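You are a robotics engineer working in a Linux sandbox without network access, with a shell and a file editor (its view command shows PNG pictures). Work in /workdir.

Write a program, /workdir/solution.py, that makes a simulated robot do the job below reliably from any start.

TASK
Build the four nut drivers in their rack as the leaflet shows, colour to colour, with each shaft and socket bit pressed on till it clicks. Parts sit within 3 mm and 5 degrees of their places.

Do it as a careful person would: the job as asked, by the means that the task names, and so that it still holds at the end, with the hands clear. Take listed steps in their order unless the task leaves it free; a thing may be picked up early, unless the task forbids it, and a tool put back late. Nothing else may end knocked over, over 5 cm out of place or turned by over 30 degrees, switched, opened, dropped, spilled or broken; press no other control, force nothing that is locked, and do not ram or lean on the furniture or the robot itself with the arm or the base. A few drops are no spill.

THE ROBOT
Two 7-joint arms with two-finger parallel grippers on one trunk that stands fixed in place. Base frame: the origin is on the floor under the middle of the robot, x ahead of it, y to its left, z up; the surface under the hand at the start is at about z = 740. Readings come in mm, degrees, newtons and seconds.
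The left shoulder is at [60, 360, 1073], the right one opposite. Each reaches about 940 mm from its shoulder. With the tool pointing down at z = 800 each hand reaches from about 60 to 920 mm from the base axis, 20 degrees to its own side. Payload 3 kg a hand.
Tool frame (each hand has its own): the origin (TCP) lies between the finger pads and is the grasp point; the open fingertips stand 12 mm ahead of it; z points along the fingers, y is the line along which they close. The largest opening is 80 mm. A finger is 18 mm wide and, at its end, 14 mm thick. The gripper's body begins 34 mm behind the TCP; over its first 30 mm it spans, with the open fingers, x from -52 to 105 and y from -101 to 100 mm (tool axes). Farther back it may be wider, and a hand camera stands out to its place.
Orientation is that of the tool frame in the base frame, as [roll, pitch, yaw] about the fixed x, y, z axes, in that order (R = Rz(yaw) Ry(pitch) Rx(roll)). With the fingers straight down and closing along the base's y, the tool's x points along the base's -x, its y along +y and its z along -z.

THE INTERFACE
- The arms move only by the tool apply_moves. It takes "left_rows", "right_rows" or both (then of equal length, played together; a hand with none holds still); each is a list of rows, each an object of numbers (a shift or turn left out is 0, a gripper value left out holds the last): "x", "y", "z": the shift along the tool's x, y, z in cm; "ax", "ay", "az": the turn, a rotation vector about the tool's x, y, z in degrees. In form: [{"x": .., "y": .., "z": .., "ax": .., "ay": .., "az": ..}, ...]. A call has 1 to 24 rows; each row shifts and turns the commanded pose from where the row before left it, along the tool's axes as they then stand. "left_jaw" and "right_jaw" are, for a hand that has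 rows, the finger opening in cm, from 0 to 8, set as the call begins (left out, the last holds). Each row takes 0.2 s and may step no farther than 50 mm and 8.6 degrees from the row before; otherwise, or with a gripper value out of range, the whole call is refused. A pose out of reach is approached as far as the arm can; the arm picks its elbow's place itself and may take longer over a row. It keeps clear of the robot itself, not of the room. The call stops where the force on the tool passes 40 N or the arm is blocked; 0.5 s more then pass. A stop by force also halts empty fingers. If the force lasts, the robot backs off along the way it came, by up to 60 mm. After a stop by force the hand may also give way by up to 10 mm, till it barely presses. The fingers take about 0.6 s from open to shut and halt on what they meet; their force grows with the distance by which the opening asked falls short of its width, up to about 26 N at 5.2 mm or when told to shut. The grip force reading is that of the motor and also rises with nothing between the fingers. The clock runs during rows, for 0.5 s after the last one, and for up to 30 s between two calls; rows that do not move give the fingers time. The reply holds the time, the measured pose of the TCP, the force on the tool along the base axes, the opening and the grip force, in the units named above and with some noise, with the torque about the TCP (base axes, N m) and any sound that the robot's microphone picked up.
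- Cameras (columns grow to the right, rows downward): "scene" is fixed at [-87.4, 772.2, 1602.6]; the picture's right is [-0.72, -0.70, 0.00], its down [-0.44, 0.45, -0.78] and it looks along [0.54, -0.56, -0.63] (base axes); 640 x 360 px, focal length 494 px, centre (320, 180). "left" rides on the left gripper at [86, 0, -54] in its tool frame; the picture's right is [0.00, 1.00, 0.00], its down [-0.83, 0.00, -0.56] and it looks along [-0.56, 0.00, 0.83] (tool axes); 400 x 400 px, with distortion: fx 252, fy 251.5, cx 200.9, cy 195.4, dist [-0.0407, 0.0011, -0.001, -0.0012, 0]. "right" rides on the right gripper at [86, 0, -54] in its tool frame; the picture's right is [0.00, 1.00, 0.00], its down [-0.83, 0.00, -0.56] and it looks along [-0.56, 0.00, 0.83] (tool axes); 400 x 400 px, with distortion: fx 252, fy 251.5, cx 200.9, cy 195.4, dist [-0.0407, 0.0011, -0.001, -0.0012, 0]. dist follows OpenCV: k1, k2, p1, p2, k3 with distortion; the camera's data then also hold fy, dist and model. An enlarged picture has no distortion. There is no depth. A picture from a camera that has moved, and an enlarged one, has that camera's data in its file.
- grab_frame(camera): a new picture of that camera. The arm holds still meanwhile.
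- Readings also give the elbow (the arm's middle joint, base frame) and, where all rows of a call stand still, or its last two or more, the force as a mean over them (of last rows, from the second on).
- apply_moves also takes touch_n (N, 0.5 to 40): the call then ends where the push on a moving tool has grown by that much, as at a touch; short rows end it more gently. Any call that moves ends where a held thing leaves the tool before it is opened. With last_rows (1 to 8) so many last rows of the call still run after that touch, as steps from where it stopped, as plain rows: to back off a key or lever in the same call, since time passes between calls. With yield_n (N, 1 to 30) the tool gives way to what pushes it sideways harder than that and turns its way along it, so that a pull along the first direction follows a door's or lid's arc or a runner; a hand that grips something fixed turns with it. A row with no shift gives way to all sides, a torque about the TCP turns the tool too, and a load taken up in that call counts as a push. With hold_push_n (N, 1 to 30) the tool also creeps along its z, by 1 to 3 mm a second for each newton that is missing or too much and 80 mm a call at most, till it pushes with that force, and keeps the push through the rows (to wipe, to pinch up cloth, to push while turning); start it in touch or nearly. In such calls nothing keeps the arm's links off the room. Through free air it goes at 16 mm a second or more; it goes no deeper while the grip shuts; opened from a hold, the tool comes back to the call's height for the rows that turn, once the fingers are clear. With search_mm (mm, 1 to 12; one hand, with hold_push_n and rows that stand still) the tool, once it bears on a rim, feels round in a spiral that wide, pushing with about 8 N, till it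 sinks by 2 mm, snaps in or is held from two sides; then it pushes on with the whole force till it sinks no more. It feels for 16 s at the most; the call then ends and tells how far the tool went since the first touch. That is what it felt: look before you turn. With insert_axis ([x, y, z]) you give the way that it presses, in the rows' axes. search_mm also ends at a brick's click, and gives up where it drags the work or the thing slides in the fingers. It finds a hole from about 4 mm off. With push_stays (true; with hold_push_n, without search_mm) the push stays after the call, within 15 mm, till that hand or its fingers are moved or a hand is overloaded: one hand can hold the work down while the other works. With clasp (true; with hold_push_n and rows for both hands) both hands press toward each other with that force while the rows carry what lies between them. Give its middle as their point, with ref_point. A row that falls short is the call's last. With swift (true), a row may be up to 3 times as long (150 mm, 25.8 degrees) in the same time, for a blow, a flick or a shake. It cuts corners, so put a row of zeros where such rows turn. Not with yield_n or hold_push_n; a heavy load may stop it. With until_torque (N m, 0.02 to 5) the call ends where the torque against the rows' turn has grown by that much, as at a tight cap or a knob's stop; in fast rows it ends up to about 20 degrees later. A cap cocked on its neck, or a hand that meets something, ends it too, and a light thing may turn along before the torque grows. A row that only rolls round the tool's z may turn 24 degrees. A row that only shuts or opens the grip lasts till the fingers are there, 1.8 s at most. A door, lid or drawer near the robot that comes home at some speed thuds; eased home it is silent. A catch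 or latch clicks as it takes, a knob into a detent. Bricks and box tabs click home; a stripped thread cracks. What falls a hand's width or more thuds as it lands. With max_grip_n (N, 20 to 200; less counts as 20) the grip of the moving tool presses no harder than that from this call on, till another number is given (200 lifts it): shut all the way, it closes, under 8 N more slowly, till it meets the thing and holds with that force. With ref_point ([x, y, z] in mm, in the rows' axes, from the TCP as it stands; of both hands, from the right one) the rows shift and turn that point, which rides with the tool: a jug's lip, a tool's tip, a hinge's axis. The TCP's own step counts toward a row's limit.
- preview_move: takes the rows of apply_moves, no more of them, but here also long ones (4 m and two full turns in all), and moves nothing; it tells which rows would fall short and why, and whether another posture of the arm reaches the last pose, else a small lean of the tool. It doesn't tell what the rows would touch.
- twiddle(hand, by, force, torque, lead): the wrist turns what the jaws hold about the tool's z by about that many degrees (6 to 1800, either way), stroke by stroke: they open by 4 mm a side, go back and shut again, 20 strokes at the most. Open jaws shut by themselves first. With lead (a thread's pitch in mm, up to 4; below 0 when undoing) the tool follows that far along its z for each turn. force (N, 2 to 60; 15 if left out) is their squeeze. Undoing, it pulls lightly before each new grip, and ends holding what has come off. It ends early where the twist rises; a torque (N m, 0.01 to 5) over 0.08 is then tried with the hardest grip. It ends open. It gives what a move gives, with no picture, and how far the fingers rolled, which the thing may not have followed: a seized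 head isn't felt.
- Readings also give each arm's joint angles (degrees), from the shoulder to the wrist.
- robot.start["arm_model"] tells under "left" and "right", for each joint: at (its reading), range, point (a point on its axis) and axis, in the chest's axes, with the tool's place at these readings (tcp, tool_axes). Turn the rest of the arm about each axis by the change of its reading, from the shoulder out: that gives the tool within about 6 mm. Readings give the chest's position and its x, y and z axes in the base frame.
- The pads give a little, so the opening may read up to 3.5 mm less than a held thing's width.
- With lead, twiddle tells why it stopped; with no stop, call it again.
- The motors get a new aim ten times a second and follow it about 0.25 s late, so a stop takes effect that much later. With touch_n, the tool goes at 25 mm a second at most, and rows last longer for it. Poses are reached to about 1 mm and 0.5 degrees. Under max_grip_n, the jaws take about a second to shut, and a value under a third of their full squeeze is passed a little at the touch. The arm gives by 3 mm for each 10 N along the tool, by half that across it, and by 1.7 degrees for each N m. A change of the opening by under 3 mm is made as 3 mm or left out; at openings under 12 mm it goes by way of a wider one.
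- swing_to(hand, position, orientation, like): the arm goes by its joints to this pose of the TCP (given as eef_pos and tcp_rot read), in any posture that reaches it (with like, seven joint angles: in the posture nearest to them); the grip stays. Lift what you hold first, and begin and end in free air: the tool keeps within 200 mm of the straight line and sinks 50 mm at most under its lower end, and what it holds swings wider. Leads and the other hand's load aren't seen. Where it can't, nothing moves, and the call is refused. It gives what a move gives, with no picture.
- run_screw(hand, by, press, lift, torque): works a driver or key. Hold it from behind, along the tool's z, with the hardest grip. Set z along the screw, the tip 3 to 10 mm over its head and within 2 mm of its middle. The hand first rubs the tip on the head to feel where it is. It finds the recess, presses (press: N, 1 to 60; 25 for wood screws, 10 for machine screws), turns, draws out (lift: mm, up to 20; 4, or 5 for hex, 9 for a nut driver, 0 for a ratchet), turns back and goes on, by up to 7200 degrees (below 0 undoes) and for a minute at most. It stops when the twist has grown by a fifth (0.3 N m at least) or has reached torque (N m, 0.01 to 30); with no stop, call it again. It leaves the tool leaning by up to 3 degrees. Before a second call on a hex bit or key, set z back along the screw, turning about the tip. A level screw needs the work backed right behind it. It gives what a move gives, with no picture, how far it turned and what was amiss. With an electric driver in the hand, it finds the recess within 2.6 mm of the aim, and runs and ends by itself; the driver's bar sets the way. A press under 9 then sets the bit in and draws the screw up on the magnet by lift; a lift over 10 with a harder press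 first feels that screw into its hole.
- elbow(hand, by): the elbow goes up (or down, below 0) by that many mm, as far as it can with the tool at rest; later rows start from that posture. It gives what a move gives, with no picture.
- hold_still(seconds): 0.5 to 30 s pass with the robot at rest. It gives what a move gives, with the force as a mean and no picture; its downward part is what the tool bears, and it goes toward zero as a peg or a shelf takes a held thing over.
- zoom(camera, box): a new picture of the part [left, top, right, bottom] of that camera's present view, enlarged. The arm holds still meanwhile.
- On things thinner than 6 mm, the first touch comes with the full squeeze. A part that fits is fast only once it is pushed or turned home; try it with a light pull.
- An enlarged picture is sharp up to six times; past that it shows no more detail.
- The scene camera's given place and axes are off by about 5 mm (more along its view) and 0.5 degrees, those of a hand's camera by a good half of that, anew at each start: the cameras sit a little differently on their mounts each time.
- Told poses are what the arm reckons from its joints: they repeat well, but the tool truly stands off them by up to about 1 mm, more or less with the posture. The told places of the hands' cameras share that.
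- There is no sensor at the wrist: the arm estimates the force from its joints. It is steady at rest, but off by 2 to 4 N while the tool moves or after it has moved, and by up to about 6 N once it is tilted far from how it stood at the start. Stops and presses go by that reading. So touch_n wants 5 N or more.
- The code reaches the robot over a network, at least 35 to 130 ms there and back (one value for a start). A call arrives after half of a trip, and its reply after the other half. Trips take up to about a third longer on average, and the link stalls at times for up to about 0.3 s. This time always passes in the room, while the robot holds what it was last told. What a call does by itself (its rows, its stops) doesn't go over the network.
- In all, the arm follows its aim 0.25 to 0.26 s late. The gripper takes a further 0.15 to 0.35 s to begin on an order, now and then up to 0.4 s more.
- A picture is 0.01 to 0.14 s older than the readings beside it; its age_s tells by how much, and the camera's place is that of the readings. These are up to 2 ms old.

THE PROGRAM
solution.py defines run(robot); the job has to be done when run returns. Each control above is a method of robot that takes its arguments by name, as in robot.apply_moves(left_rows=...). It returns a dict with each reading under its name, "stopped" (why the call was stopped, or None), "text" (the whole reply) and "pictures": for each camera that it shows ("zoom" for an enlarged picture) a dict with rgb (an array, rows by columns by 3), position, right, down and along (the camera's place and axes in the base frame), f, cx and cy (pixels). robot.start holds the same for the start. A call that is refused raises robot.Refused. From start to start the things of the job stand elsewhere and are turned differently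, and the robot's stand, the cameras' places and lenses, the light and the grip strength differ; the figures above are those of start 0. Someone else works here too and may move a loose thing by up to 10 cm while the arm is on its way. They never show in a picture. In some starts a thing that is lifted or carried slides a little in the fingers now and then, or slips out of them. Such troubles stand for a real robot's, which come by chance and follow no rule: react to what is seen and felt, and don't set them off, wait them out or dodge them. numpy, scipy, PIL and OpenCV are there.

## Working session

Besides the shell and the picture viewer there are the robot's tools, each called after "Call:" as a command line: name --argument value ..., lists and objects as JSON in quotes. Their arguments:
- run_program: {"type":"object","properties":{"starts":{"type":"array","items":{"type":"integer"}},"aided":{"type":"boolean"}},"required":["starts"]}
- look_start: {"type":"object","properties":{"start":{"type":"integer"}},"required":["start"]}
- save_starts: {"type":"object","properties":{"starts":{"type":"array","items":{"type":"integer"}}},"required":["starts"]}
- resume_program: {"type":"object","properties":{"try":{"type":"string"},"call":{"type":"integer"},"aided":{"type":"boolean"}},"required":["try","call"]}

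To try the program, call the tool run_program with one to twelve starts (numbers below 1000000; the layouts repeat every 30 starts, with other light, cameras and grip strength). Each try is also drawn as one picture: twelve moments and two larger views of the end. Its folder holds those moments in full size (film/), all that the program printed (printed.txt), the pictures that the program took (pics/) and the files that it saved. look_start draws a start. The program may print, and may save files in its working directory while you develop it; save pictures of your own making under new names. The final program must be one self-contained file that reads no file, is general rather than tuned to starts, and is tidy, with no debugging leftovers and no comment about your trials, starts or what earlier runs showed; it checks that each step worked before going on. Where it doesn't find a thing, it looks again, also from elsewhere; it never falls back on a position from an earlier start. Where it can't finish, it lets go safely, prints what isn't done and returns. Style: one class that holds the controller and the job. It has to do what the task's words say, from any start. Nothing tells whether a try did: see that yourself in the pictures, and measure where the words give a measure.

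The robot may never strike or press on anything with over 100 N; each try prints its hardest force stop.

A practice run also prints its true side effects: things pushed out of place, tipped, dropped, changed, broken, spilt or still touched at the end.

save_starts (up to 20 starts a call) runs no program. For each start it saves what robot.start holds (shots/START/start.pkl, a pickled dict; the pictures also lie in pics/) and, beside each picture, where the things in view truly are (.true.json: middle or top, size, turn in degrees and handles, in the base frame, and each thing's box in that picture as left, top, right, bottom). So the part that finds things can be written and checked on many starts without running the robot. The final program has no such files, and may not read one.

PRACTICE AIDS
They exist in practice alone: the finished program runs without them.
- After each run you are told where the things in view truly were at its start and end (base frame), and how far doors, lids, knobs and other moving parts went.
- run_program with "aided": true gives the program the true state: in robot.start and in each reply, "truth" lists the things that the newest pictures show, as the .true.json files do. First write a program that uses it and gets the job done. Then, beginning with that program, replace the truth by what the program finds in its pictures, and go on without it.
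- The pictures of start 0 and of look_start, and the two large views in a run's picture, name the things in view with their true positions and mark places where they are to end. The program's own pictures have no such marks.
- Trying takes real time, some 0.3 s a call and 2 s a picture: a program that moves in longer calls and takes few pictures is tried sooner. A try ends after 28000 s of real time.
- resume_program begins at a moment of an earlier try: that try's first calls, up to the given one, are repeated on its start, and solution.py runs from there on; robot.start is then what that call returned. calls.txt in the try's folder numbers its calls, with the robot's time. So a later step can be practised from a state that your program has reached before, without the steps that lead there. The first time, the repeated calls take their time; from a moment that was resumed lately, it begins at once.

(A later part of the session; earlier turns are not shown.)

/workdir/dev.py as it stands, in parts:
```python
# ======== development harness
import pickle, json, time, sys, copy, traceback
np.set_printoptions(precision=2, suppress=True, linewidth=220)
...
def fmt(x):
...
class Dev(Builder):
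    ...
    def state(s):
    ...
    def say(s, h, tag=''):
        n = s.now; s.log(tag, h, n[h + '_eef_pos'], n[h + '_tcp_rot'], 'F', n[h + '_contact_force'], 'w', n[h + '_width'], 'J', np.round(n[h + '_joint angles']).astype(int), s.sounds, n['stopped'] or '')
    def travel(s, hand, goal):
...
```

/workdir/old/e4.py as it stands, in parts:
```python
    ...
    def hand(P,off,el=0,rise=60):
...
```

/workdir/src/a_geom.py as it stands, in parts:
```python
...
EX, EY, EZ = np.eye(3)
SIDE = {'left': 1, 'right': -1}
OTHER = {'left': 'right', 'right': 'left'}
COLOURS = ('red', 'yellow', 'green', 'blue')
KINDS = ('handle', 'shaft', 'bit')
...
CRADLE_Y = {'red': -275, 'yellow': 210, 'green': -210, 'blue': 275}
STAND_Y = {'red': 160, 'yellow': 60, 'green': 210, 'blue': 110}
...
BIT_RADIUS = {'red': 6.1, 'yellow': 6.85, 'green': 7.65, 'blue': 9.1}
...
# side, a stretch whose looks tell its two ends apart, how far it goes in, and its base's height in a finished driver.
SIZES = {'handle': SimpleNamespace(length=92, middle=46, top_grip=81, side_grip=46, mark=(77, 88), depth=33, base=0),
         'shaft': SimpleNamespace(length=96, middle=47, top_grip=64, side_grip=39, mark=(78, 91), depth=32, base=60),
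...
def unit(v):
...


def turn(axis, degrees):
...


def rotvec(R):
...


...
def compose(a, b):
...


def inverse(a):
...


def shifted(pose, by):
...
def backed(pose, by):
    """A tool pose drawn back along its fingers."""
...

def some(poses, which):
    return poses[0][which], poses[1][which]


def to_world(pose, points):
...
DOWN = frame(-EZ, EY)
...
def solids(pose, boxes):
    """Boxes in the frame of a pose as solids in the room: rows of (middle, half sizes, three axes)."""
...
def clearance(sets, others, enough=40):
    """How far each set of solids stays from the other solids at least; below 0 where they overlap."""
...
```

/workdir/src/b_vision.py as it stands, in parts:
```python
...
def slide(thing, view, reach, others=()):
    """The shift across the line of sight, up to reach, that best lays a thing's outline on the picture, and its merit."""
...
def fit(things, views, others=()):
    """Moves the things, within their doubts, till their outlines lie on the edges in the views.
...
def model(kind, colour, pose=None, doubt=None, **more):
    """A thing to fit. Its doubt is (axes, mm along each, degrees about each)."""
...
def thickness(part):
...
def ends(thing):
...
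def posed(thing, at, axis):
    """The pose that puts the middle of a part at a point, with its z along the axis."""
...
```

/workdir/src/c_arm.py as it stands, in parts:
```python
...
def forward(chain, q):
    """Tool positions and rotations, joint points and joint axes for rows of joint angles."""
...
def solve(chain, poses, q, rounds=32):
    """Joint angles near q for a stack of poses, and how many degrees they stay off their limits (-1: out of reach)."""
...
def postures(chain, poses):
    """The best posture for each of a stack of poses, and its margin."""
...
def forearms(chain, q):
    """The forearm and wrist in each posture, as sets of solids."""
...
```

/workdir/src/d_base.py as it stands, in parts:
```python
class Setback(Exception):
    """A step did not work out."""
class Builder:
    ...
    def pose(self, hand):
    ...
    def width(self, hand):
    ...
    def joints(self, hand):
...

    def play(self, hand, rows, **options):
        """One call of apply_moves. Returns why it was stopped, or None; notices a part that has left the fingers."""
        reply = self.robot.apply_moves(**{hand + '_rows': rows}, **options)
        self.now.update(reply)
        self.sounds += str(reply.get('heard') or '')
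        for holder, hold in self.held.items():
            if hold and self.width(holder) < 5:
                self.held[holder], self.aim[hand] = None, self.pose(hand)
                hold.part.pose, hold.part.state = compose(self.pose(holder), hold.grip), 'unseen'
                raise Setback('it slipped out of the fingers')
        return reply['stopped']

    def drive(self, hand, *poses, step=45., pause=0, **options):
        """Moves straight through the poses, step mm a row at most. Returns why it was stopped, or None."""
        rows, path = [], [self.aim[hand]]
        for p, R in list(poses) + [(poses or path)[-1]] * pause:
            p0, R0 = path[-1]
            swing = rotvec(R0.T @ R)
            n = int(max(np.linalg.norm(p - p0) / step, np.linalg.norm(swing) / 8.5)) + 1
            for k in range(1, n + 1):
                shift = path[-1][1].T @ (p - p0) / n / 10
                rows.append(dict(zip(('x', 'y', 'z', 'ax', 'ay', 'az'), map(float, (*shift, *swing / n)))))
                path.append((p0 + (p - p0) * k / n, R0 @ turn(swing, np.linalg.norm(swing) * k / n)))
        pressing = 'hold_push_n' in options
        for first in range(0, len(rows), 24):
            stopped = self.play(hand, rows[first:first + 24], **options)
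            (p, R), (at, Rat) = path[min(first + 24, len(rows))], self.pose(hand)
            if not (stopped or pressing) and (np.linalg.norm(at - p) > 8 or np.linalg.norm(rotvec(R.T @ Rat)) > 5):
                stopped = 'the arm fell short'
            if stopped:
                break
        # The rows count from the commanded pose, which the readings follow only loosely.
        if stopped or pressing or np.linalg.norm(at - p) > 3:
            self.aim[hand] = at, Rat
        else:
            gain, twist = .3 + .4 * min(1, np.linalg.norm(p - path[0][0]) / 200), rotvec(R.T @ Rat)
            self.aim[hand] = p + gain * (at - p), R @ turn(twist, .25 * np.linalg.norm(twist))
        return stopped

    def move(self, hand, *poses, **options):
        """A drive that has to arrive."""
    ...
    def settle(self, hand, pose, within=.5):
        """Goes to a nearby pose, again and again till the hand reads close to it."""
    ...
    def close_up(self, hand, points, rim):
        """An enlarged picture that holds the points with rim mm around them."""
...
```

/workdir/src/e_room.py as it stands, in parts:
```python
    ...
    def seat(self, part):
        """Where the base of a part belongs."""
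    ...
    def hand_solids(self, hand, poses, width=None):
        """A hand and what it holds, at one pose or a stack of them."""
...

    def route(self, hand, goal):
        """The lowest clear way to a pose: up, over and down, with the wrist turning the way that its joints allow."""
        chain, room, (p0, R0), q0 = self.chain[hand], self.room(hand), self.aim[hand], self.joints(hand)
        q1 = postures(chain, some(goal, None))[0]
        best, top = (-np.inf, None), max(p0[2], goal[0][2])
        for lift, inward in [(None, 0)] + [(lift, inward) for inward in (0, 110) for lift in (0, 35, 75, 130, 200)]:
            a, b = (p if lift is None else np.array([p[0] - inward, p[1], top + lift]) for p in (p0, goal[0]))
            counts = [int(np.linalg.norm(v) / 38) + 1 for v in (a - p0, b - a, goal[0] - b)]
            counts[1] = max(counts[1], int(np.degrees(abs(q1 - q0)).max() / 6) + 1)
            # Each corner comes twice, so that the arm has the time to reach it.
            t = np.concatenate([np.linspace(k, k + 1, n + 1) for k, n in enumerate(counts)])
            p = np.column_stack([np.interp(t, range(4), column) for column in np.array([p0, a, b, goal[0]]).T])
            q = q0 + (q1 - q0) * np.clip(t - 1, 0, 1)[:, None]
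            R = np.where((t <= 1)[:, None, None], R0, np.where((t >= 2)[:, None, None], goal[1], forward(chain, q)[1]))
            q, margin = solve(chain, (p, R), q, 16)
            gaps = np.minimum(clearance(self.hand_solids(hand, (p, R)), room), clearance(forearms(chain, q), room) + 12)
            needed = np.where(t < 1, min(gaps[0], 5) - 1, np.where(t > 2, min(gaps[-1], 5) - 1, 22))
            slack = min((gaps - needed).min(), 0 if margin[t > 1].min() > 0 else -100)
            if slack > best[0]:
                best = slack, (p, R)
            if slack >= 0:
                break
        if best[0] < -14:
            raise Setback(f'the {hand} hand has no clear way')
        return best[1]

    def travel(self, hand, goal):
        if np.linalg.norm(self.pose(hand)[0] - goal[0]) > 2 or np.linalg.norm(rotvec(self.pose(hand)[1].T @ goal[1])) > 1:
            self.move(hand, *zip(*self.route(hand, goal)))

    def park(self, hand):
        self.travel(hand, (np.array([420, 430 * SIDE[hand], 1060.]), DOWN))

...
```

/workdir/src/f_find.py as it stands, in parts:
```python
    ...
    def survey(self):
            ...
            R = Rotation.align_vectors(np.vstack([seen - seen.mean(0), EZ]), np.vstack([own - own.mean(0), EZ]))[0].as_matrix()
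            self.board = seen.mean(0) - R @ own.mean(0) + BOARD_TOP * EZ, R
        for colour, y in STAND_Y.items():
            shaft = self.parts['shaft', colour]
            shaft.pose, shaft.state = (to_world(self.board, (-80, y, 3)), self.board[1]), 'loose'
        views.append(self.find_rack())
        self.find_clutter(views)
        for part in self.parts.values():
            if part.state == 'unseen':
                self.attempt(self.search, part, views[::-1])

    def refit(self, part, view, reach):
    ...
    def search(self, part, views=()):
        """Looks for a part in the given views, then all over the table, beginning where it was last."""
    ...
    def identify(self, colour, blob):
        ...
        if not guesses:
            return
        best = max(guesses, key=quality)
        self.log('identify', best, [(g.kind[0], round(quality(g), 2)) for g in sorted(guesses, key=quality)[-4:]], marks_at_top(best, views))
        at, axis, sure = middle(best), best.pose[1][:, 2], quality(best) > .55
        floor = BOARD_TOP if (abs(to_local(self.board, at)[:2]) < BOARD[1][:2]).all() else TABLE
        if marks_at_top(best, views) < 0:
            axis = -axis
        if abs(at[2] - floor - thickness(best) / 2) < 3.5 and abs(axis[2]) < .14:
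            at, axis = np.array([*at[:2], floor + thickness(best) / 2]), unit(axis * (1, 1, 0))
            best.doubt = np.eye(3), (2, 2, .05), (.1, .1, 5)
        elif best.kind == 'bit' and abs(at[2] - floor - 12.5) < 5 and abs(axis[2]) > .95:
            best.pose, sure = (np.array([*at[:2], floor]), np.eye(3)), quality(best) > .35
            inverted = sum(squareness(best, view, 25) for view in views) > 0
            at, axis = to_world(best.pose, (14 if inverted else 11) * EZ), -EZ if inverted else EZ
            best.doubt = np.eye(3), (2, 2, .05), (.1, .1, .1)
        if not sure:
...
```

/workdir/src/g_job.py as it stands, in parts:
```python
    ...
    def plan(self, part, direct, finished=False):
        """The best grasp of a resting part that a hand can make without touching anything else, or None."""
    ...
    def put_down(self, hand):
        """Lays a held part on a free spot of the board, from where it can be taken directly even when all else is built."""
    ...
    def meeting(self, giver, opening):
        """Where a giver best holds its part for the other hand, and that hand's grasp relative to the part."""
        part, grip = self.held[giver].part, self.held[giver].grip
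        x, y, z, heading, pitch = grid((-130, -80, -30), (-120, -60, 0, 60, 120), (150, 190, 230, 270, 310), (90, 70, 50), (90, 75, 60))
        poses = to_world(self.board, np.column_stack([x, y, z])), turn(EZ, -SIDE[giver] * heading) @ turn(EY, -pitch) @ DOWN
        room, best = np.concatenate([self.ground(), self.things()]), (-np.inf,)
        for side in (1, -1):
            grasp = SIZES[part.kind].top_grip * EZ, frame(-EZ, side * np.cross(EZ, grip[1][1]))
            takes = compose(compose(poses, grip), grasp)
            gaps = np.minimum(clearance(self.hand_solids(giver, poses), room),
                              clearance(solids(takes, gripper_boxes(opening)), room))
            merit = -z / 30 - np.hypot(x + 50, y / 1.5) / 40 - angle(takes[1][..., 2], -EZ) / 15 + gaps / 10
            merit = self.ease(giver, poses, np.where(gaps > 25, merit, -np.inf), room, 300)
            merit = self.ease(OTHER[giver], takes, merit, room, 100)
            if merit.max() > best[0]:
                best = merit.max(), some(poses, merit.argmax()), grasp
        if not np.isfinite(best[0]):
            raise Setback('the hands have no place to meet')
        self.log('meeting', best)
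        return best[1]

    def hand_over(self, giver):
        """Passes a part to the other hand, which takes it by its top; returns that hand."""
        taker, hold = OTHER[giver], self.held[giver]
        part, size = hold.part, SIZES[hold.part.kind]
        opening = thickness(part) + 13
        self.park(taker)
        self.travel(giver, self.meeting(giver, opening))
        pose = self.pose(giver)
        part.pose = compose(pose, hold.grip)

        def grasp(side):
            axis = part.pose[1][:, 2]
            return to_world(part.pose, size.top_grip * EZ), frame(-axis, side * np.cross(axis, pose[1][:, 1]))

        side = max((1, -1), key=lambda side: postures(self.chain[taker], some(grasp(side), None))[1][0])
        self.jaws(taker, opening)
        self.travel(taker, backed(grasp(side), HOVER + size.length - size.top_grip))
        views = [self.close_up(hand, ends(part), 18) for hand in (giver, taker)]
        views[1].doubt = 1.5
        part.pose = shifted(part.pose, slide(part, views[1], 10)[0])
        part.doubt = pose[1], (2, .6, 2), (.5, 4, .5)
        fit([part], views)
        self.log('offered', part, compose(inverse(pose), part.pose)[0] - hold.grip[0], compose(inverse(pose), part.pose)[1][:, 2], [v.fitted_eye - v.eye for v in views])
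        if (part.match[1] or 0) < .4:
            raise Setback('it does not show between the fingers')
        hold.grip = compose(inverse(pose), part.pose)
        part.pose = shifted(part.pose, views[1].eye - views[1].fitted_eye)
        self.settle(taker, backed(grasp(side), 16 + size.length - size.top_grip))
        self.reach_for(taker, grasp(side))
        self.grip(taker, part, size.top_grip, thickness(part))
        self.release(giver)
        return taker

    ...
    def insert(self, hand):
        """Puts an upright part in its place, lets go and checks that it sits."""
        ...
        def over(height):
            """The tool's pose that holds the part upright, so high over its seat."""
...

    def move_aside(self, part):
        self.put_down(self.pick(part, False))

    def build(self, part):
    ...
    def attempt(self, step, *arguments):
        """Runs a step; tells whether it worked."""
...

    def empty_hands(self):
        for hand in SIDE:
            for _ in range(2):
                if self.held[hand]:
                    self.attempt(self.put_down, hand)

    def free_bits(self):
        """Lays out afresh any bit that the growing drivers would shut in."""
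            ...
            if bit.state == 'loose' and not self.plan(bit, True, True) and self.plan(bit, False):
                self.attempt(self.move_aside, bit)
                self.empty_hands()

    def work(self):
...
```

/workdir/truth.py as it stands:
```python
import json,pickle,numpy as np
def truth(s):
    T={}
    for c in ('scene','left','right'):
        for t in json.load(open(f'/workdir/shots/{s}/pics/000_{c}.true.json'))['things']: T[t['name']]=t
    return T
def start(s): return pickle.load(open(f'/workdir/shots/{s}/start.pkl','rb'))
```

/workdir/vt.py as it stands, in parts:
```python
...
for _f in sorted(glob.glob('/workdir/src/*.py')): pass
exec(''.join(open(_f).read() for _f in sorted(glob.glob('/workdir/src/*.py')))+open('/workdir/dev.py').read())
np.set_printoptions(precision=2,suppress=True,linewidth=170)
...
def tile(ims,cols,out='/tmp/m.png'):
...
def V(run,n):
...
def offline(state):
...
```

```bash
cd /workdir; python - <<'E'
p='/workdir/src/e_room.py'; s=open(p).read()
old=s[s.index("    def route(self"):s.index("    def park(self")]
s=s.replace(old,'''    def gaps(self, hand, q, room):
        """How far a hand, what it holds and its forearm stay from the room in each posture."""
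        chain = self.chain[hand]
        p, R = forward(chain, q)[:2]
        return np.minimum(clearance(self.hand_solids(hand, (p, R)), room), clearance(forearms(chain, q), room) + 12)

    def exits(self, hand, pose, q, room):
        """The clear straight ways out of a pose, each as (length, pose at its end, posture there)."""
        ways = [-length * pose[1][:, 2] for length in (0, 30, 70, 120, 190)] + [length * EZ for length in (70, 190)]
        ways += [np.array([-110, 0, 120]), 120 * (EZ - pose[1][:, 2])]
        ways = np.unique(np.round(ways), axis=0)
        p = pose[0] + (ways[:, None] * np.linspace(0, 1, 12)[:, None]).reshape(-1, 3)
        q, margin = solve(self.chain[hand], (p, np.tile(pose[1], (len(p), 1, 1))), np.tile(q, (len(p), 1)), 8)
        gaps = np.where(margin > 0, self.gaps(hand, q, room), -99).reshape(-1, 12)
        return [(np.linalg.norm(way), shifted(pose, way), end) for way, gap, end in zip(ways, gaps, q[11::12])
                if not way.any() or gap[1:].min() > min(gap[0], 5) - 1]

    def route(self, hand, goal):
        """The shortest clear way to a pose: straight out, a swing of the joints, straight in. Returns the swing's ends."""
        chain, room, best = self.chain[hand], self.room(hand), (-np.inf,)
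        pairs = itertools.product(self.exits(hand, self.aim[hand], self.joints(hand), room),
                                  self.exits(hand, goal, postures(chain, some(goal, None))[0], room))
        for (_, a, qa), (_, b, qb) in sorted(pairs, key=lambda pair: pair[0][0] + pair[1][0]):
            q = np.linspace(qa, qb, int(np.degrees(abs(qb - qa)).sum() / 5) + 2)
            p = forward(chain, q)[0]
            along = unit(b[0] - a[0])
            aside = p - a[0] - np.outer(np.clip((p - a[0]) @ along, 0, np.linalg.norm(b[0] - a[0])), along)
            if np.linalg.norm(aside, axis=1).max() < 180 and p[:, 2].min() > min(a[0][2], b[0][2]) - 40:
                best = max(best, (self.gaps(hand, q, room).min(), a, b, qb), key=lambda way: way[0])
                if best[0] > 25:
                    break
        if best[0] < 8:
            raise Setback(f'the {hand} hand has no clear way')
        return best[1:]

    def travel(self, hand, goal):
        if apart(self.pose(hand), goal):
            a, b, q = self.route(hand, goal)
            if apart(self.aim[hand], a):
                self.move(hand, a)
            self.swing(hand, b, q)
            if apart(b, goal):
                self.move(hand, goal)

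''')
open(p,'w').write(s)
p='/workdir/src/a_geom.py'; s=open(p).read()
s=s.replace('''def some(poses''','''def apart(a, b, mm=2, degrees=1):
    return np.linalg.norm(a[0] - b[0]) > mm or np.linalg.norm(rotvec(a[1].T @ b[1])) > degrees


def some(poses''').replace("top_grip=81, side_grip=46","top_grip=81, side_grip=55").replace("COLOURS = ('red', 'yellow', 'green', 'blue')","COLOURS = ('yellow', 'green', 'red', 'blue')")
open(p,'w').write(s)
p='/workdir/src/d_base.py'; s=open(p).read()
old=s[s.index("    def play(self"):s.index("    def drive(self")]
s=s.replace(old,'''    def command(self, hand, control, **arguments):
        """One call that moves a hand. Returns why it was stopped, or None; notices a part that has left the fingers."""
        try:
            reply = control(**arguments)
        except self.robot.Refused as why:
            raise Setback(f'the {hand} arm refused: {why}') from None
        self.now.update(reply)
        self.sounds += str(reply.get('heard') or '')
        for holder, hold in self.held.items():
            if hold and self.width(holder) < 5:
                self.held[holder], self.aim[hand] = None, self.pose(hand)
                if not self.held[OTHER[holder]]:
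                    hold.part.pose, hold.part.state = compose(self.pose(holder), hold.grip), 'unseen'
                raise Setback('it slipped out of the fingers')
        return reply['stopped']

    def play(self, hand, rows, **options):
        return self.command(hand, self.robot.apply_moves, **{hand + '_rows': rows}, **options)

    def swing(self, hand, pose, q):
        stopped = self.command(hand, self.robot.swing_to, hand=hand, position=pose[0].tolist(), like=np.degrees(q).tolist(),
                               orientation=Rotation.from_matrix(pose[1]).as_euler('xyz', degrees=True).tolist())
        if stopped or apart(self.pose(hand), pose, 5, 3):
            self.aim[hand] = self.pose(hand)
            raise Setback(f'the {hand} hand was stopped: {stopped}')
        self.aim[hand] = pose

''').replace("def command(self, hand, control,","def command(self, hand, control, /,")
s=s.replace("(np.linalg.norm(at - p) > 8 or np.linalg.norm(rotvec(R.T @ Rat)) > 5)","apart((p, R), (at, Rat), 8, 5)")
open(p,'w').write(s)
p='/workdir/src/f_find.py'; s=open(p).read()
s=s.replace("thickness(best) / 2) < 3.5 and","thickness(best) / 2) < 5 and")
open(p,'w').write(s)
p='/workdir/src/g_job.py'; s=open(p).read()
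s=s.replace("(90, 70, 50), (90, 75, 60))","(90, 70, 50), (88, 75, 60))")
s=s.replace('''        if part.state == 'unseen':
            self.search(part)
        if part.state == 'loose':''','''        if part.state != 'held':
            self.empty_hands()
        if part.state == 'unseen':
            self.search(part)
        if part.state == 'loose':''')
old=s[s.index("    def empty_hands"):s.index("    def free_bits")]
s=s.replace(old,'''    def empty_hands(self):
        if self.holder():
            self.put_down(self.holder())

''')
s=s.replace('''    def move_aside(self, part):
''','''    def move_aside(self, part):
        self.empty_hands()
''')
s=s.replace('''                self.attempt(self.move_aside, bit)
                self.empty_hands()''','''                self.attempt(self.move_aside, bit)''')
s=s.replace('''                    self.empty_hands()
        for hand''','''        self.attempt(self.empty_hands)
        for hand''')
open(p,'w').write(s)
p='/workdir/dev.py'; s=open(p).read()
s=s.replace("import pickle,","import warnings; warnings.simplefilter('ignore')\nimport pickle,")
s=s[:s.index("    def travel(s")]+'''    def swing(s, hand, pose, q):
        q0, t = s.joints(hand)[0], s.now['t']
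        try: super().swing(hand, pose, q)
        finally:
            d = np.degrees(s.joints(hand) - q)[0]; late = s.now['t'] - t - np.degrees(abs(q - q0)).max() / 40
            if abs(d).max() > 10 or s.now['stopped'] or late > 2.5: s.say(hand, '  swing (IK diff %s late %.1f)' % (d.round(), late))
    def route(s, hand, goal):
        try: return super().route(hand, goal)
        except Setback:
            pickle.dump((s.state(), hand, goal), open('noway%d.pkl' % s.robot.n, 'wb')); raise
'''
s=s.replace("s.sounds, n['stopped'] or '')","s.sounds, (n['stopped'] or '')[:70])")
open(p,'w').write(s)
E
cat > t5.py <<'E'
from vt import *
b=offline(V(21,45).world)
for h in SIDE: print(h,b.pose(h)[0],np.degrees(b.joints(h)))
t=time.time()
for h,g in (('left',(np.array([420,430,1060.]),DOWN)),('right',(np.array([420,-430,1060.]),DOWN))):
    try: print(fmt(list(b.route(h,g))),time.time()-t)
    except Setback as e: print(e)
b=offline(V(21,29).world)
for c in COLOURS:
  for k in KINDS:
    t=time.time(); p=b.plan(b.parts[k,c],True,k=='bit'); print(c,k,p and fmt([p.hand,p.merit,compose(b.parts[k,c].pose,inverse(p.grip)),p.opening]),'%.2f'%(time.time()-t))
E
python t5.py
```

```text
left [570.9  30.2 939.6] [[ -56.2   93.8   78.   128.3   10.9   18.3 -112.3]]
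right [ 571.3   28.6 1029.6] [[ -4.7  25.8  48.7  99.7 -21.3  64.1  50.2]]
the left hand has no clear way
[([ 571.18   28.55 1029.76] [ 179.9    0.  -179.9]) ([ 420. -430. 1090.] [180.   0. 180.]) [-0.12 -0.58 -0.06  2.58 -0.04  1.14 -0.16]] 0.10509777069091797
yellow handle [left -5.30 ([639.24 239.6  763.95] [ 180.     0.5 -179.9]) 38.00] 0.10
yellow shaft [right 2.53 ([520.85  90.03 816.  ] [180.   0. -60.]) 23.80] 0.11
yellow bit [right 0.54 ([ 596.05 -322.27  753.85] [180.   -0.  -72.7]) 25.70] 0.10
green handle [right -5.23 ([ 640.03 -178.99  764.  ] [ 180.     0.4 -179.7]) 38.00] 0.10
green shaft [left 3.29 ([520.62 240.03 816.  ] [180.   0. 120.]) 23.80] 0.11
green bit [right -1.86 ([553.5  -60.71 764.04] [ 180.    10.  -179.9]) 27.30] 0.10
red handle [right -0.14 ([ 640.56 -243.77  764.04] [ 180.     0.9 -179.6]) 38.00] 0.11
red shaft [right 2.19 ([520.7  190.03 816.  ] [180.   0.  60.]) 23.80] 0.11
red bit [right 0.71 ([ 507.37 -237.1   762.6 ] [180.   -0.  -75.7]) 24.20] 0.10
blue handle [left -0.90 ([639.83 304.07 764.07] [180.    1.  179.9]) 38.00] 0.11
blue shaft [right 2.37 ([520.77 140.03 816.  ] [180.   0. -60.]) 23.80] 0.12
blue bit [left -2.54 ([510.27  51.84 762.6 ] [-180.     0.    61.2]) 30.20] 0.10
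```

```bash
cd /workdir; python - <<'E'
p='/workdir/src/g_job.py'; s=open(p).read()
old=s[s.index("        views = [self.close_up(hand, ends(part), 18) for hand in (giver, taker)]"):s.index("        self.settle(taker, backed(grasp(side), 16")]
s=s.replace(old,"        self.look_at_offer(giver)\n")
s=s.replace('''    def hand_over(self, giver):''','''    def look_at_offer(self, giver):
        """Places a held part by both cameras, as the other hand has to reckon with it."""
        pose, hold = self.pose(giver), self.held[giver]
        part = hold.part
        views = [self.close_up(hand, ends(part), 18) for hand in (giver, OTHER[giver])]
        views[1].doubt = 1.5
        part.pose = shifted(part.pose, slide(part, views[1], 10)[0])
        part.doubt = pose[1], (2, .6, 2), (.5, 4, .5)
        fit([part], views)
        self.log('offered', part, compose(inverse(pose), part.pose)[0] - hold.grip[0], compose(inverse(pose), part.pose)[1][:, 2], [v.fitted_eye - v.eye for v in views])
        if (part.match[1] or 0) < .4:
            raise Setback('it does not show between the fingers')
        hold.grip = compose(inverse(pose), part.pose)
        part.pose = shifted(part.pose, views[1].eye - views[1].fitted_eye)

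    def hand_over(self, giver):''')
open(p,'w').write(s)
E
cat > mock.py <<'E'
from vt import *
import truth as TR
W=V(21,29).world
class Mock(Builder):
    def __init__(s,n,verbose=False,rng=None):
        s.__dict__.update(copy.deepcopy({k:W[k] for k in ('lens','chain')})); s.verbose=verbose; s.events=[]; s.n=n
        T=TR.truth(n); s.sounds=''; s.held={h:None for h in SIDE}; s.t=0; s.q={}; s.w={h:80 for h in SIDE}; s.aim={}; s.low=99
        r=np.array(T['driver rack']['centre'],float); s.rack=(np.array([r[0],r[1],749.]),np.eye(3)); s.board=shifted(s.rack,-45*EX)
        L=T['nut driver leaflet']; Rl=turn(EZ,L['yaw']+90); foot=(np.array([L['centre'][0],L['centre'][1],740.])-Rl@[150,0,0]*1,Rl)
        s.clutter=np.concatenate([solids((foot[0],foot[1]@turn(EY,25)),[((-4,-218,-5),(10,218,305))]),solids(foot,[((60,-218,0),(200,218,120))])])
        s.parts={(k,c):model(k,c,state='loose') for k in KINDS for c in COLOURS}
        for c in COLOURS:
            h=s.parts['handle',c]; h.pose=posed(h,to_world(s.board,(30,CRADLE_Y[c],13)),EX)
            s.parts['shaft',c].pose=(to_world(s.board,(-80,STAND_Y[c],3)),np.eye(3))
            b=s.parts['bit',c]; t=T[c+' socket bit']; a=turn(EZ,t['yaw'])@turn(EY,t['tilt'])@EZ
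            if rng is not None and t['tilt']==90: a=turn(EZ,rng.uniform(0,360))@a
            p=np.array(t['centre'],float)
            if t['tilt']==90: p[2]=(749 if p[2]>752 else 740)+BIT_RADIUS[c]
            b.pose=posed(b,p-1.5*a,a)
        for h in SIDE:
            s.aim[h]=(np.array([420,430*SIDE[h],1060.]),DOWN); s.q[h]=postures(s.chain[h],some(s.aim[h],None))[0]
    def pose(s,h): return s.aim[h]
    def joints(s,h): return s.q[h]
    def width(s,h): return s.w[h]
    def log(s,tag,*a):
        if s.verbose: print('t%.0f'%s.t,tag,*[fmt(x) for x in a])
        if tag=='SETBACK': s.events.append('%s:%s:%s'%(s.cur,a[0],a[1]))
        if tag=='put down': s.events.append('relay '+s.cur)
        if tag=='plan': s.cur=a[0].colour[0]+a[0].kind[0]
        if tag=='observer' and not np.isfinite(a[1]): s.events.append('no observer '+s.cur)
    cur=''
    def say(s,*a): pass
    def survey(s): pass
    def search(s,part,views=()): raise Setback('unseen')
    def jaws(s,h,o):
        if o: s.w[h]=o; s.t+=1.1
    def grip(s,h,part,height,width):
        s.w[h]=width-.5; s.t+=1.2; super().grip(h,part,height,width)
    def swing(s,h,pose,q):
        s.t+=np.degrees(abs(q-s.q[h])).max()/40+.6; s.aim[h]=pose; s.q[h]=q[None]
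    def drive(s,h,*poses,step=45.,pause=0,**o):
        for p in poses:
            s.t+=.2*(int(np.linalg.norm(p[0]-s.aim[h][0])/step)+1)
            q,m=solve(s.chain[h],some(p,None),s.q[h],8)
            if m[0]<0: return 'short'
            s.aim[h]=p; s.q[h]=q
        s.t+=.6
    def confirm(s,part,h): pass
    def look_at_offer(s,g): pass
    def compare(s,part,hands): part.match=[1]; return s.seat(part),None
    def press(s,h,over): s.move(h,over(0),step=2); return True
    def check(s,part,hands): part.state='seated'
if __name__=='__main__':
    for n in map(int,sys.argv[1:]) if len(sys.argv)>1 else range(28):
        m=Mock(n,len(sys.argv)==2); t=time.time(); m.work()
        print(n,'t %.0f cpu %.0f'%(m.t,time.time()-t),[c[0]+k[0] for (k,c),p in m.parts.items() if p.state!='seated'],m.events[:8],flush=True)
E
python - <<'E'
import sys; sys.path.insert(0,'/workdir')
from truth import *
for s in (0,26,5): print(truth(s)['nut driver leaflet'])
print(truth(5)['yellow socket bit'])
E
grep leaflet runs/021_start0/log.txt; grep found runs/021_start0/log.txt | cut -c1-170; python mock.py 0 | cut -c1-220
```

```text
{'name': 'nut driver leaflet', 'centre': [902.0, 92.0, 873.0], 'size': [420.0, 193.0, 265.0], 'yaw': -93.0, 'tilt': 0, 'foot_top_z': [740.0, 1005.0], 'box': [249, 237, 414, 389]}
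{'name': 'nut driver leaflet', 'centre': [801.0, 65.0, 873.0], 'size': [420.0, 193.0, 265.0], 'yaw': -89.0, 'tilt': 0, 'foot_top_z': [740.0, 1005.0], 'box': [218, 204, 415, 408]}
#6 v1 t6 leaflet: ([806.49  91.42 740.  ] [ 0.  0. -3.]) 1.42 
#34 v15 t60 leaflet: ([803.94  93.49 740.  ] [ 0.   0.  -3.5]) 2.15 
#46 v19 t90 found: <red bit loose [ 504.98 -227.7   755.1 ] ax [-0.25  0.97 -0.  ] m []>  TRUE [504.0, -227.0, 755.0] tilt 90 err [0.61 0.75 0.1 ]
#56 v23 t113 found: <yellow bit loose [ 593.17 -313.    746.85] ax [-0.3   0.95 -0.  ] m []>  TRUE [592.0, -312.0, 747.0] tilt 90 err [ 0.72  0.43 -0.15]
#62 v25 t126 found: <green bit loose [ 697.21 -311.1   747.65] ax [-0.93  0.37  0.  ] m []>  TRUE [695.0, -311.0, 748.0] tilt 90 err [ 0.82  0.46 -0.35]
#67 v27 t140 found: <blue bit loose [505.6   43.34 758.1 ] ax [-0.48 -0.88  0.  ] m []>  TRUE [505.0, 42.0, 758.0] tilt 90 err [-0.12  0.02  0.1 ]
#107 v33 t217 found: <red handle loose [ 632.83 -243.78  758.52] ax [1.   0.01 0.01] m [0.87]>  TRUE [632.0, -245.0, 762.0] tilt 90 err [ 0.83  1.22 -3.48]
t0 plan <yellow handle loose [630. 240. 762.] ax [1. 0. 0.] m []> left True -4.93 ([639. 240. 764.] [180.   0. 180.]) 38.00 55 [55.  0.  2.]
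t11 meeting [-3.96 ([570.  30. 939.] [180.  88.  90.]) ([ 0.  0. 81.] [180.   0. -45.])]
t37 observer ([601.95 224.4  933.11] [180.  36. 105.]) 17.41
t42 grip [ 0.  0. 81.] [-0.  0. 81.] [ 0. -0. -1.] [0. 0. 0.]
t50 plan <green handle loose [ 630. -180.  762.] ax [1. 0. 0.] m []> right True -4.99 ([ 639. -180.  764.] [180.   0. 180.]) 38.00 55 [55.  0.  2.]
t65 meeting [-1.71 ([570.  30. 899.] [ 180.   88. -110.]) ([ 0.  0. 81.] [180.   0. -45.])]
t90 observer ([ 601.89 -165.23  933.38] [ 180.   36. -105.]) 17.45
t95 grip [ 0.  0. 81.] [ 0.  0. 81.] [-0. -0. -1.] [0. 0. 0.]
t103 plan <red handle loose [ 630. -245.  762.] ax [1. 0. 0.] m []> right True 1.10 ([ 639. -245.  764.] [180.   0. 180.]) 38.00 55 [55.  0.  2.]
t118 meeting [-2.33 ([570. -30. 899.] [ 180.   88. -110.]) ([ 0.  0. 81.] [180.   0. -45.])]
t145 observer ([553.27 -34.08 894.58] [-180.   36. -120.]) 17.12
t150 grip [ 0.  0. 81.] [ 0.  0. 81.] [-0. -0. -1.] [0. 0. 0.]
t158 plan <blue handle loose [630. 305. 762.] ax [1. 0. 0.] m []> left True 1.14 ([639. 305. 764.] [180.   0. 180.]) 38.00 55 [55.  0.  2.]
t172 meeting [-3.96 ([570.  30. 939.] [180.  88.  90.]) ([ 0.  0. 81.] [180.   0. -45.])]
t199 observer ([504.44 -27.87 881.94] [180.  36. 165.]) 16.96
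t205 grip [ 0.  0. 81.] [-0.  0. 81.] [ 0. -0. -1.] [0. 0. 0.]
t213 plan <yellow shaft loose [520.  90. 799.] ax [0. 0. 1.] m []> right True 2.54 ([520.  90. 816.] [180.   0. -60.]) 23.80 64 [ 0.  0. 64.]
t234 observer ([607.74 202.8  940.94] [180.  36. 105.]) 20.35
t240 grip [ 0.  0. 64.] [ 0.  0. 64.] [ 0.  0. -1.] [0. 0. 0.]
t248 plan <green shaft loose [520. 240. 799.] ax [0. 0. 1.] m []> left True 3.30 ([520. 240. 816.] [180.   0. 120.]) 23.80 64 [ 0.  0. 64.]
t268 observer ([ 607.67 -143.62  941.21] [ 180.   36. -105.]) 20.40
t273 grip [ 0.  0. 64.] [ 0.  0. 64.] [ 0.  0. -1.] [0. 0. 0.]
t281 plan <red shaft loose [520. 190. 799.] ax [0. 0. 1.] m []> left True 3.23 ([520. 190. 816.] [180.   0. 120.]) 23.80 64 [ 0.  0. 64.]
t301 observer ([503.69  87.51 941.21] [-180.   36. -165.]) 20.37
t307 grip [ 0.  0. 64.] [ 0.  0. 64.] [ 0.  0. -1.] [0. 0. 0.]
t315 plan <blue shaft loose [520. 140. 799.] ax [0. 0. 1.] m []> left True 3.14 ([520. 140. 816.] [180.   0. 180.]) 23.80 64 [ 0.  0. 64.]
t336 observer ([ 607.67 -207.62  941.21] [ 180.   36. -105.]) 20.40
t341 grip [ 0.  0. 64.] [ 0.  0. 64.] [ 0.  0. -1.] [0. 0. 0.]
t350 plan <yellow bit loose [ 592.44 -313.43  746.85] ax [-0.29  0.96  0.  ] m []> right True 0.55 ([ 595.27 -322.71  753.85] [-180.    0.  -73.]) 25.70 1.30 [1.3 0.  7. ]
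t363 meeting [-2.72 ([520.  30. 899.] [ 180.   88. -110.]) ([ 0.  0. 25.] [180.   0. -45.])]
t386 observer ([ 485.52  -30.77 1017.58] [ 180.   36. -150.]) 20.60
t391 grip [ 0.  0. 25.] [ 0.  0. 25.] [-0. -0. -1.] [0. 0. 0.]
t397 plan <green bit loose [ 696.39 -311.56  747.65] ax [-0.93  0.37  0.  ] m []> right True -2.20 ([ 705.38 -315.2   753.65] [180.   0. -22.]) 23.30 1.30 [1.3 0.  6. ]
t412 meeting [-2.72 ([520.  30. 899.] [ 180.   88. -110.]) ([ 0.  0. 25.] [180.   0. -45.])]
t436 observer ([ 553.27 -162.08 1017.58] [-180.   36. -120.]) 20.60
t441 grip [ 0.  0. 25.] [ 0.  0. 25.] [-0. -0. -1.] [0. 0. 0.]
t447 plan <red bit loose [ 504.1 -228.5  755.1] ax [-0.07  1.    0.  ] m []> right True 0.72 ([ 504.78 -238.17  762.6 ] [180.   0. -86.]) 24.20 1.30 [1.3 0.  7.5]
t459 meeting [-2.72 ([520.  30. 899.] [ 180.   88. -110.]) ([ 0.  0. 25.] [180.   0. -45.])]
t484 observer ([ 485.52   33.23 1017.58] [ 180.   36. -150.]) 20.60
t488 grip [ 0.  0. 25.] [ 0.  0. 25.] [-0. -0. -1.] [0. 0. 0.]
t494 plan <blue bit loose [505.36  43.46 758.1 ] ax [-0.24 -0.97  0.  ] m []> left True 0.49 ([507.71  52.87 762.6 ] [180.   0.  76.]) 30.20 1.30 [1.3 0.  4.5]
t507 meeting [-3.13 ([470.  30. 899.] [-180.   88.  110.]) ([ 0.  0. 25.] [180.   0. -45.])]
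t532 observer ([ 553.55   93.3  1017.3 ] [180.  36. 120.]) 20.56
t536 grip [ 0.  0. 25.] [-0.  0. 25.] [ 0.  0. -1.] [0. 0. 0.]
0 t 547 cpu 16 [] []Traceback (most recent call last):
  File "<stdin>", line 3, in <module>
KeyError: 'nut driver leaflet'
```

```bash
cd /workdir; sed -i "s/L=T\['nut driver leaflet'\];/L=T.get('nut driver leaflet',{'yaw':-90,'centre':r+(200,0,0)});/; s/\[150,0,0\]/[98,0,0]/" mock.py; (python mock.py $(seq 0 2 29) > /tmp/a.txt 2>&1 & python mock.py $(seq 1 2 29) > /tmp/b.txt 2>&1; wait); cat /tmp/a.txt /tmp/b.txt | sort -n | cut -c1-330
```

```text
0 t 547 cpu 15 [] []
1 t 581 cpu 27 ['rb'] ['relay yb', 'relay gb', 'relay bb', 'gb:build:no hand gets at it', 'gb:build:no hand gets at it', 'gb:build:no hand gets at it', 'bb:build:no hand gets at it', 'bb:build:no hand gets at it']
2 t 523 cpu 32 ['bh', 'bs', 'yb', 'bb'] ['relay yb', 'bh:build:the left hand has no clear way', 'bh:build:the left hand has no clear way', 'bh:build:the left hand has no clear way', 'bh:build:the left hand has no clear way', 'bh:build:the left hand has no clear way', 'bh:build:the left hand has no clear way', 'bh:build:the left 
3 t 573 cpu 18 ['yb'] ['relay bb', 'yb:build:the left hand has no clear way', 'yb:build:the left hand has no clear way', 'yb:build:the left hand has no clear way', 'yb:build:the left hand has no clear way', 'yb:build:the left hand has no clear way', 'yb:build:the left hand has no clear way', 'yb:build:the left hand has no clear 
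4 t 590 cpu 26 ['bh', 'bs', 'bb'] ['relay rb', 'bh:build:the left hand has no clear way', 'bh:build:the left hand has no clear way', 'bh:build:the left hand has no clear way', 'bh:build:the left hand has no clear way', 'bh:build:the left hand has no clear way', 'bh:build:the left hand has no clear way', 'bh:build:the left hand h
5 t 533 cpu 26 ['bs', 'rb', 'bb'] ['relay yb', 'relay rb', 'bs:build:the left hand has no clear way', 'bs:build:the left hand has no clear way', 'bs:build:the left hand has no clear way', 'bs:build:the left hand has no clear way', 'bs:build:the left hand has no clear way', 'bs:build:the left hand has no clear way']
6 t 13 cpu 36 ['yh', 'gh', 'rh', 'bh', 'ys', 'gs', 'rs', 'bs', 'yb', 'gb', 'rb', 'bb'] ['relay gb', 'gb:move_aside:the left hand has no clear way', 'relay gb', 'gb:move_aside:the left hand has no clear way', 'relay gb', 'gb:move_aside:the left hand has no clear way', 'relay gb', 'gb:build:the left hand has no clear way']
7 t 622 cpu 18 [] ['relay bb']
8 t 610 cpu 25 ['gb'] ['relay gb', 'relay rb', 'gb:build:the left hand has no clear way', 'gb:build:the left hand has no clear way', 'gb:build:the left hand has no clear way', 'gb:build:the left hand has no clear way', 'gb:build:the left hand has no clear way', 'gb:build:the left hand has no clear way']
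9 t 592 cpu 23 ['bh', 'bs', 'bb'] ['relay yb', 'relay gb', 'relay rb', 'relay bb', 'bh:build:the left hand has no clear way', 'bh:build:the left hand has no clear way', 'bh:build:the left hand has no clear way', 'bh:build:the left hand has no clear way']
10 t 633 cpu 17 [] ['relay yb', 'relay gb']
11 t 641 cpu 26 ['yb'] ['relay gb', 'relay rb', 'relay bb', 'relay yb', 'yb:build:the left hand has no clear way', 'yb:build:the left hand has no clear way', 'yb:build:the left hand has no clear way', 'yb:build:the left hand has no clear way']
12 t 551 cpu 25 ['rb'] ['relay yb', 'relay gb', 'gb:build:no hand gets at it', 'gb:build:no hand gets at it', 'gb:build:no hand gets at it', 'bb:build:no hand gets at it', 'bb:build:no hand gets at it', 'bb:build:no hand gets at it']
13 t 583 cpu 23 ['yb'] ['relay gb', 'relay bb', 'bs:build:no hand gets at it', 'bs:build:no hand gets at it', 'bs:build:no hand gets at it', 'bb:build:no hand gets at it', 'bb:build:no hand gets at it', 'bb:build:no hand gets at it']
14 t 526 cpu 25 ['bh', 'bs', 'rb', 'bb'] ['relay gb', 'relay rb', 'bh:build:the left hand has no clear way', 'bh:build:the left hand has no clear way', 'bh:build:the left hand has no clear way', 'bh:build:the left hand has no clear way', 'bh:build:the left hand has no clear way', 'bh:build:the left hand has no clear way']
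15 t 629 cpu 18 [] ['relay yb']
16 t 531 cpu 22 ['rb'] ['relay bb', 'gb:build:no hand gets at it', 'gb:build:no hand gets at it', 'gb:build:no hand gets at it', 'bb:build:no hand gets at it', 'bb:build:no hand gets at it', 'bb:build:no hand gets at it', 'bb:build:no hand gets at it']
17 t 557 cpu 23 ['bb'] ['relay gb', 'relay rb', 'rb:build:no hand gets at it', 'rb:build:no hand gets at it', 'rb:build:no hand gets at it', 'rb:build:no hand gets at it', 'rb:build:no hand gets at it', 'rb:build:no hand gets at it']
18 t 583 cpu 20 ['bb'] ['relay yb', 'relay gb', 'bb:build:the left hand has no clear way', 'bb:build:the left hand has no clear way', 'bb:build:the left hand has no clear way', 'bb:build:the left hand has no clear way', 'bb:build:the left hand has no clear way', 'bb:build:the left hand has no clear way']
19 t 541 cpu 22 ['bs', 'bb'] ['relay rb', 'bs:build:the left hand has no clear way', 'bs:build:the left hand has no clear way', 'bs:build:the left hand has no clear way', 'bs:build:the left hand has no clear way', 'bs:build:the left hand has no clear way', 'bs:build:the left hand has no clear way', 'bs:build:the left hand has no
20 t 604 cpu 25 ['bs', 'bb'] ['relay bb', 'bs:build:the left hand has no clear way', 'bs:build:the left hand has no clear way', 'bs:build:the left hand has no clear way', 'relay bs', 'relay yb', 'bs:build:the left hand has no clear way', 'bs:build:the left hand has no clear way']
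21 t 686 cpu 24 [] ['relay yb', 'relay bb', 'relay gb']
22 t 571 cpu 21 ['bs', 'bb'] ['relay bb', 'bs:build:the left hand has no clear way', 'bs:build:the left hand has no clear way', 'bs:build:the left hand has no clear way', 'bs:build:the left hand has no clear way', 'bs:build:the left hand has no clear way', 'bs:build:the left hand has no clear way', 'bs:build:the left hand has no
23 t 592 cpu 20 ['rb'] ['relay yb', 'relay gb', 'rb:build:the left hand has no clear way', 'rb:build:the left hand has no clear way', 'rb:build:the left hand has no clear way', 'rb:build:the left hand has no clear way', 'rb:build:the left hand has no clear way', 'rb:build:the left hand has no clear way']
24 t 550 cpu 25 ['gs', 'gb'] ['relay yb', 'gs:build:the right hand has no clear way', 'gs:build:the right hand has no clear way', 'gs:build:the right hand has no clear way', 'gs:build:the right hand has no clear way', 'gs:build:the right hand has no clear way', 'gs:build:the right hand has no clear way', 'gs:build:the right hand
25 t 561 cpu 25 ['rb'] ['relay gb', 'relay bb', 'gb:build:no hand gets at it', 'gb:build:no hand gets at it', 'gb:build:no hand gets at it', 'bb:build:no hand gets at it', 'bb:build:no hand gets at it', 'bb:build:no hand gets at it']
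26 t 620 cpu 19 [] ['relay yb', 'relay bb']
27 t 658 cpu 22 [] ['relay gb', 'relay rb', 'relay bb']
28 t 555 cpu 21 ['bh', 'bs', 'bb'] ['bh:build:the left hand has no clear way', 'bh:build:the left hand has no clear way', 'bh:build:the left hand has no clear way', 'bh:build:the left hand has no clear way', 'bh:build:the left hand has no clear way', 'bh:build:the left hand has no clear way', 'bh:build:the left hand has no clear
29 t 596 cpu 21 ['yb'] ['relay yb', 'relay bb', 'yb:build:the left hand has no clear way', 'yb:build:the left hand has no clear way', 'yb:build:the left hand has no clear way', 'yb:build:the left hand has no clear way', 'yb:build:the left hand has no clear way', 'yb:build:the left hand has no clear way']
```

```bash
cd /workdir; cat >> mock.py <<'E'
def why(n):
    class M(Mock):
        def route(s,hand,goal):
            try: return super().route(hand,goal)
            except Setback:
                room=s.room(hand); chain=s.chain[hand]; qg,m=postures(chain,some(goal,None))
                print(n,s.cur,hand,traceback.extract_stack()[-3].name,traceback.extract_stack()[-4].name,'from',fmt(s.aim[hand]),np.degrees(s.q[hand]).round(),'to',fmt(goal),np.degrees(qg).round(),m,'other',s.aim[OTHER[hand]][0])
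                A=s.exits(hand,s.aim[hand],s.joints(hand),room); B=s.exits(hand,goal,qg,room)
                print(' exits',[int(a[0]) for a in A],[int(a[0]) for a in B],'gaps',s.gaps(hand,s.q[hand],room),s.gaps(hand,qg,room))
                r=[]
                for (_,a,qa),(_,b,qb) in itertools.product(A,B):
                    q=np.linspace(qa,qb,40); p=forward(chain,q)[0]; along=unit(b[0]-a[0]); aside=p-a[0]-np.outer(np.clip((p-a[0])@along,0,np.linalg.norm(b[0]-a[0])),along)
                    r.append((int(s.gaps(hand,q,room).min()),int(np.linalg.norm(aside,axis=1).max()),int(p[:,2].min()-min(a[0][2],b[0][2]))))
                print(' ',sorted(r)[::-1][:8]); raise KeyboardInterrupt
    try: M(n).work()
    except KeyboardInterrupt: pass
E
python -c "
from mock import *
for n in (2,3,5,6,8,18,24,29): why(n)"
```

```text
2 bh left observe insert from ([ 420.  430. 1060.] [180.   0. 180.]) [[ -0. -32. -10. 151.  -6.  61.  -6.]] to ([349.36 -65.55 881.94] [180.  36. 180.]) [[-44. -37. 110. 145.  -1.   9.  75.]] [29.01] other [495. -66. 901.]
 exits [162, 0, 30, 70, 120, 190, 240] [190, 162, 120, 70, 30, 0] gaps [40.] [38.48]
  [(6, 117, 0), (2, 124, 0), (0, 109, 0), (0, 108, 0), (-1, 107, 0), (-2, 114, 0), (-3, 113, 0), (-3, 108, 0)]
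3 yb left pick build from ([ 545. -166.  931.] [180.   0. 135.]) [[40. 38. 10. 84. -7. 58.  6.]] to ([ 387.69 -313.38  807.85] [-180.    0. -157.]) [[ 57.  56.  10.  72. -11.  53.  92.]] [26.87] other [ 420. -430. 1060.]
 exits [162, 0, 30, 70, 120, 190, 240] [0] gaps [2.31] [11.2]
  [(-6, 13, 0), (-9, 15, 0), (-10, 11, 0), (-12, 21, 0), (-14, 19, 0), (-20, 27, 0), (-24, 35, 0)]
5 bs left observe insert from ([ 420.  430. 1060.] [180.   0. 180.]) [[ -0. -32. -10. 151.  -6.  61.  -6.]] to ([ 454.44 -177.87  940.94] [180.  36. 165.]) [[ 48.  22.   7. 114. -63.  28.  92.]] [26.66] other [ 595. -216.  943.]
 exits [162, 0, 30, 70, 120, 190, 240] [162, 119, 70, 29, 0] gaps [40.] [21.82]
  [(-2, 128, 0), (-2, 121, 0), (-3, 136, 0), (-3, 124, 0), (-4, 165, 0), (-4, 131, 0), (-4, 127, 0), (-5, 126, 0)]
6 gb left put_down move_aside from ([345.66 124.42 798.84] [180.  15. 159.]) [[ 48.  14.   3. 165.  34. -15.  -4.]] to ([ 407.86 -294.54  794.38] [180.  15. -30.]) [[  55.   68.   11.   51.   -3.   75. -149.]] [31.38] other [ 420. -430. 1060.]
 exits [238, 29, 0, 190] [0] gaps [23.87] [16.98]
  [(-2, 43, -2), (-9, 119, 0), (-12, 150, 0), (-29, 26, -23)]
8 gb left pick build from ([495. -38. 980.] [180.   0. 135.]) [[ 30.  13.  13. 116.  -4.  51.  -0.]] to ([ 338.8  -340.    807.65] [180.   0. 180.]) [[ 61.  57.  11.  70. -11.  54.  74.]] [41.98] other [ 420. -430. 1060.]
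 exits [162, 0, 30, 70, 120, 190, 240] [162, 0, 30] gaps [33.] [26.35]
  [(-2, 38, 0), (-4, 39, 0), (-10, 40, 0), (-13, 42, 0), (-13, 41, 0), (-14, 42, 0), (-19, 55, 0), (-19, 43, 0)]
18 bb left pick build from ([545.  76. 980.] [180.   0. 135.]) [[ 23.   9.   7. 122.  -1.  50. -14.]] to ([ 419.69 -324.38  807.6 ] [-180.    0. -157.]) [[57. 62.  9. 61. -9. 58. 89.]] [29.95] other [ 420. -430. 1060.]
 exits [162, 0, 30, 70, 120, 190, 240] [0] gaps [33.] [-2.6]
  [(-7, 61, 0), (-9, 63, 0), (-10, 66, 0), (-13, 70, 0), (-18, 79, 0), (-19, 75, 0), (-20, 85, 0)]
24 gs right pick build from ([495. 112. 931.] [-180.    0. -135.]) [[ 31.  26.  18. 105. -10.  50.   9.]] to ([370. 290. 861.] [180.   0.  75.]) [[  52.   46.   16.   84.  -15.   53. -183.]] [26.27] other [ 420.  430. 1060.]
 exits [162, 0, 30, 70, 120, 190, 240] [0, 30, 70, 120] gaps [2.31] [-0.41]
  [(0, 24, 0), (0, 14, 0), (0, 13, 0), (0, 12, 0), (0, 11, 0), (0, 11, 0), (-1, 15, 0), (-1, 11, 0)]
29 yb left pick build from ([ 545. -116.  931.] [180.   0. 135.]) [[36. 32. 10. 95. -7. 54.  3.]] to ([ 422.3  -284.4   807.85] [180.   0. 150.]) [[ 53.  54.  10.  76. -10.  51.  36.]] [45.17] other [ 420. -430. 1060.]
 exits [162, 0, 30, 70, 120, 190, 240] [0] gaps [2.31] [20.97]
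  [(6, 20, 0), (6, 17, 0), (2, 14, 0), (1, 27, 0), (0, 34, 0), (0, 25, 0), (-9, 13, 0)]
```

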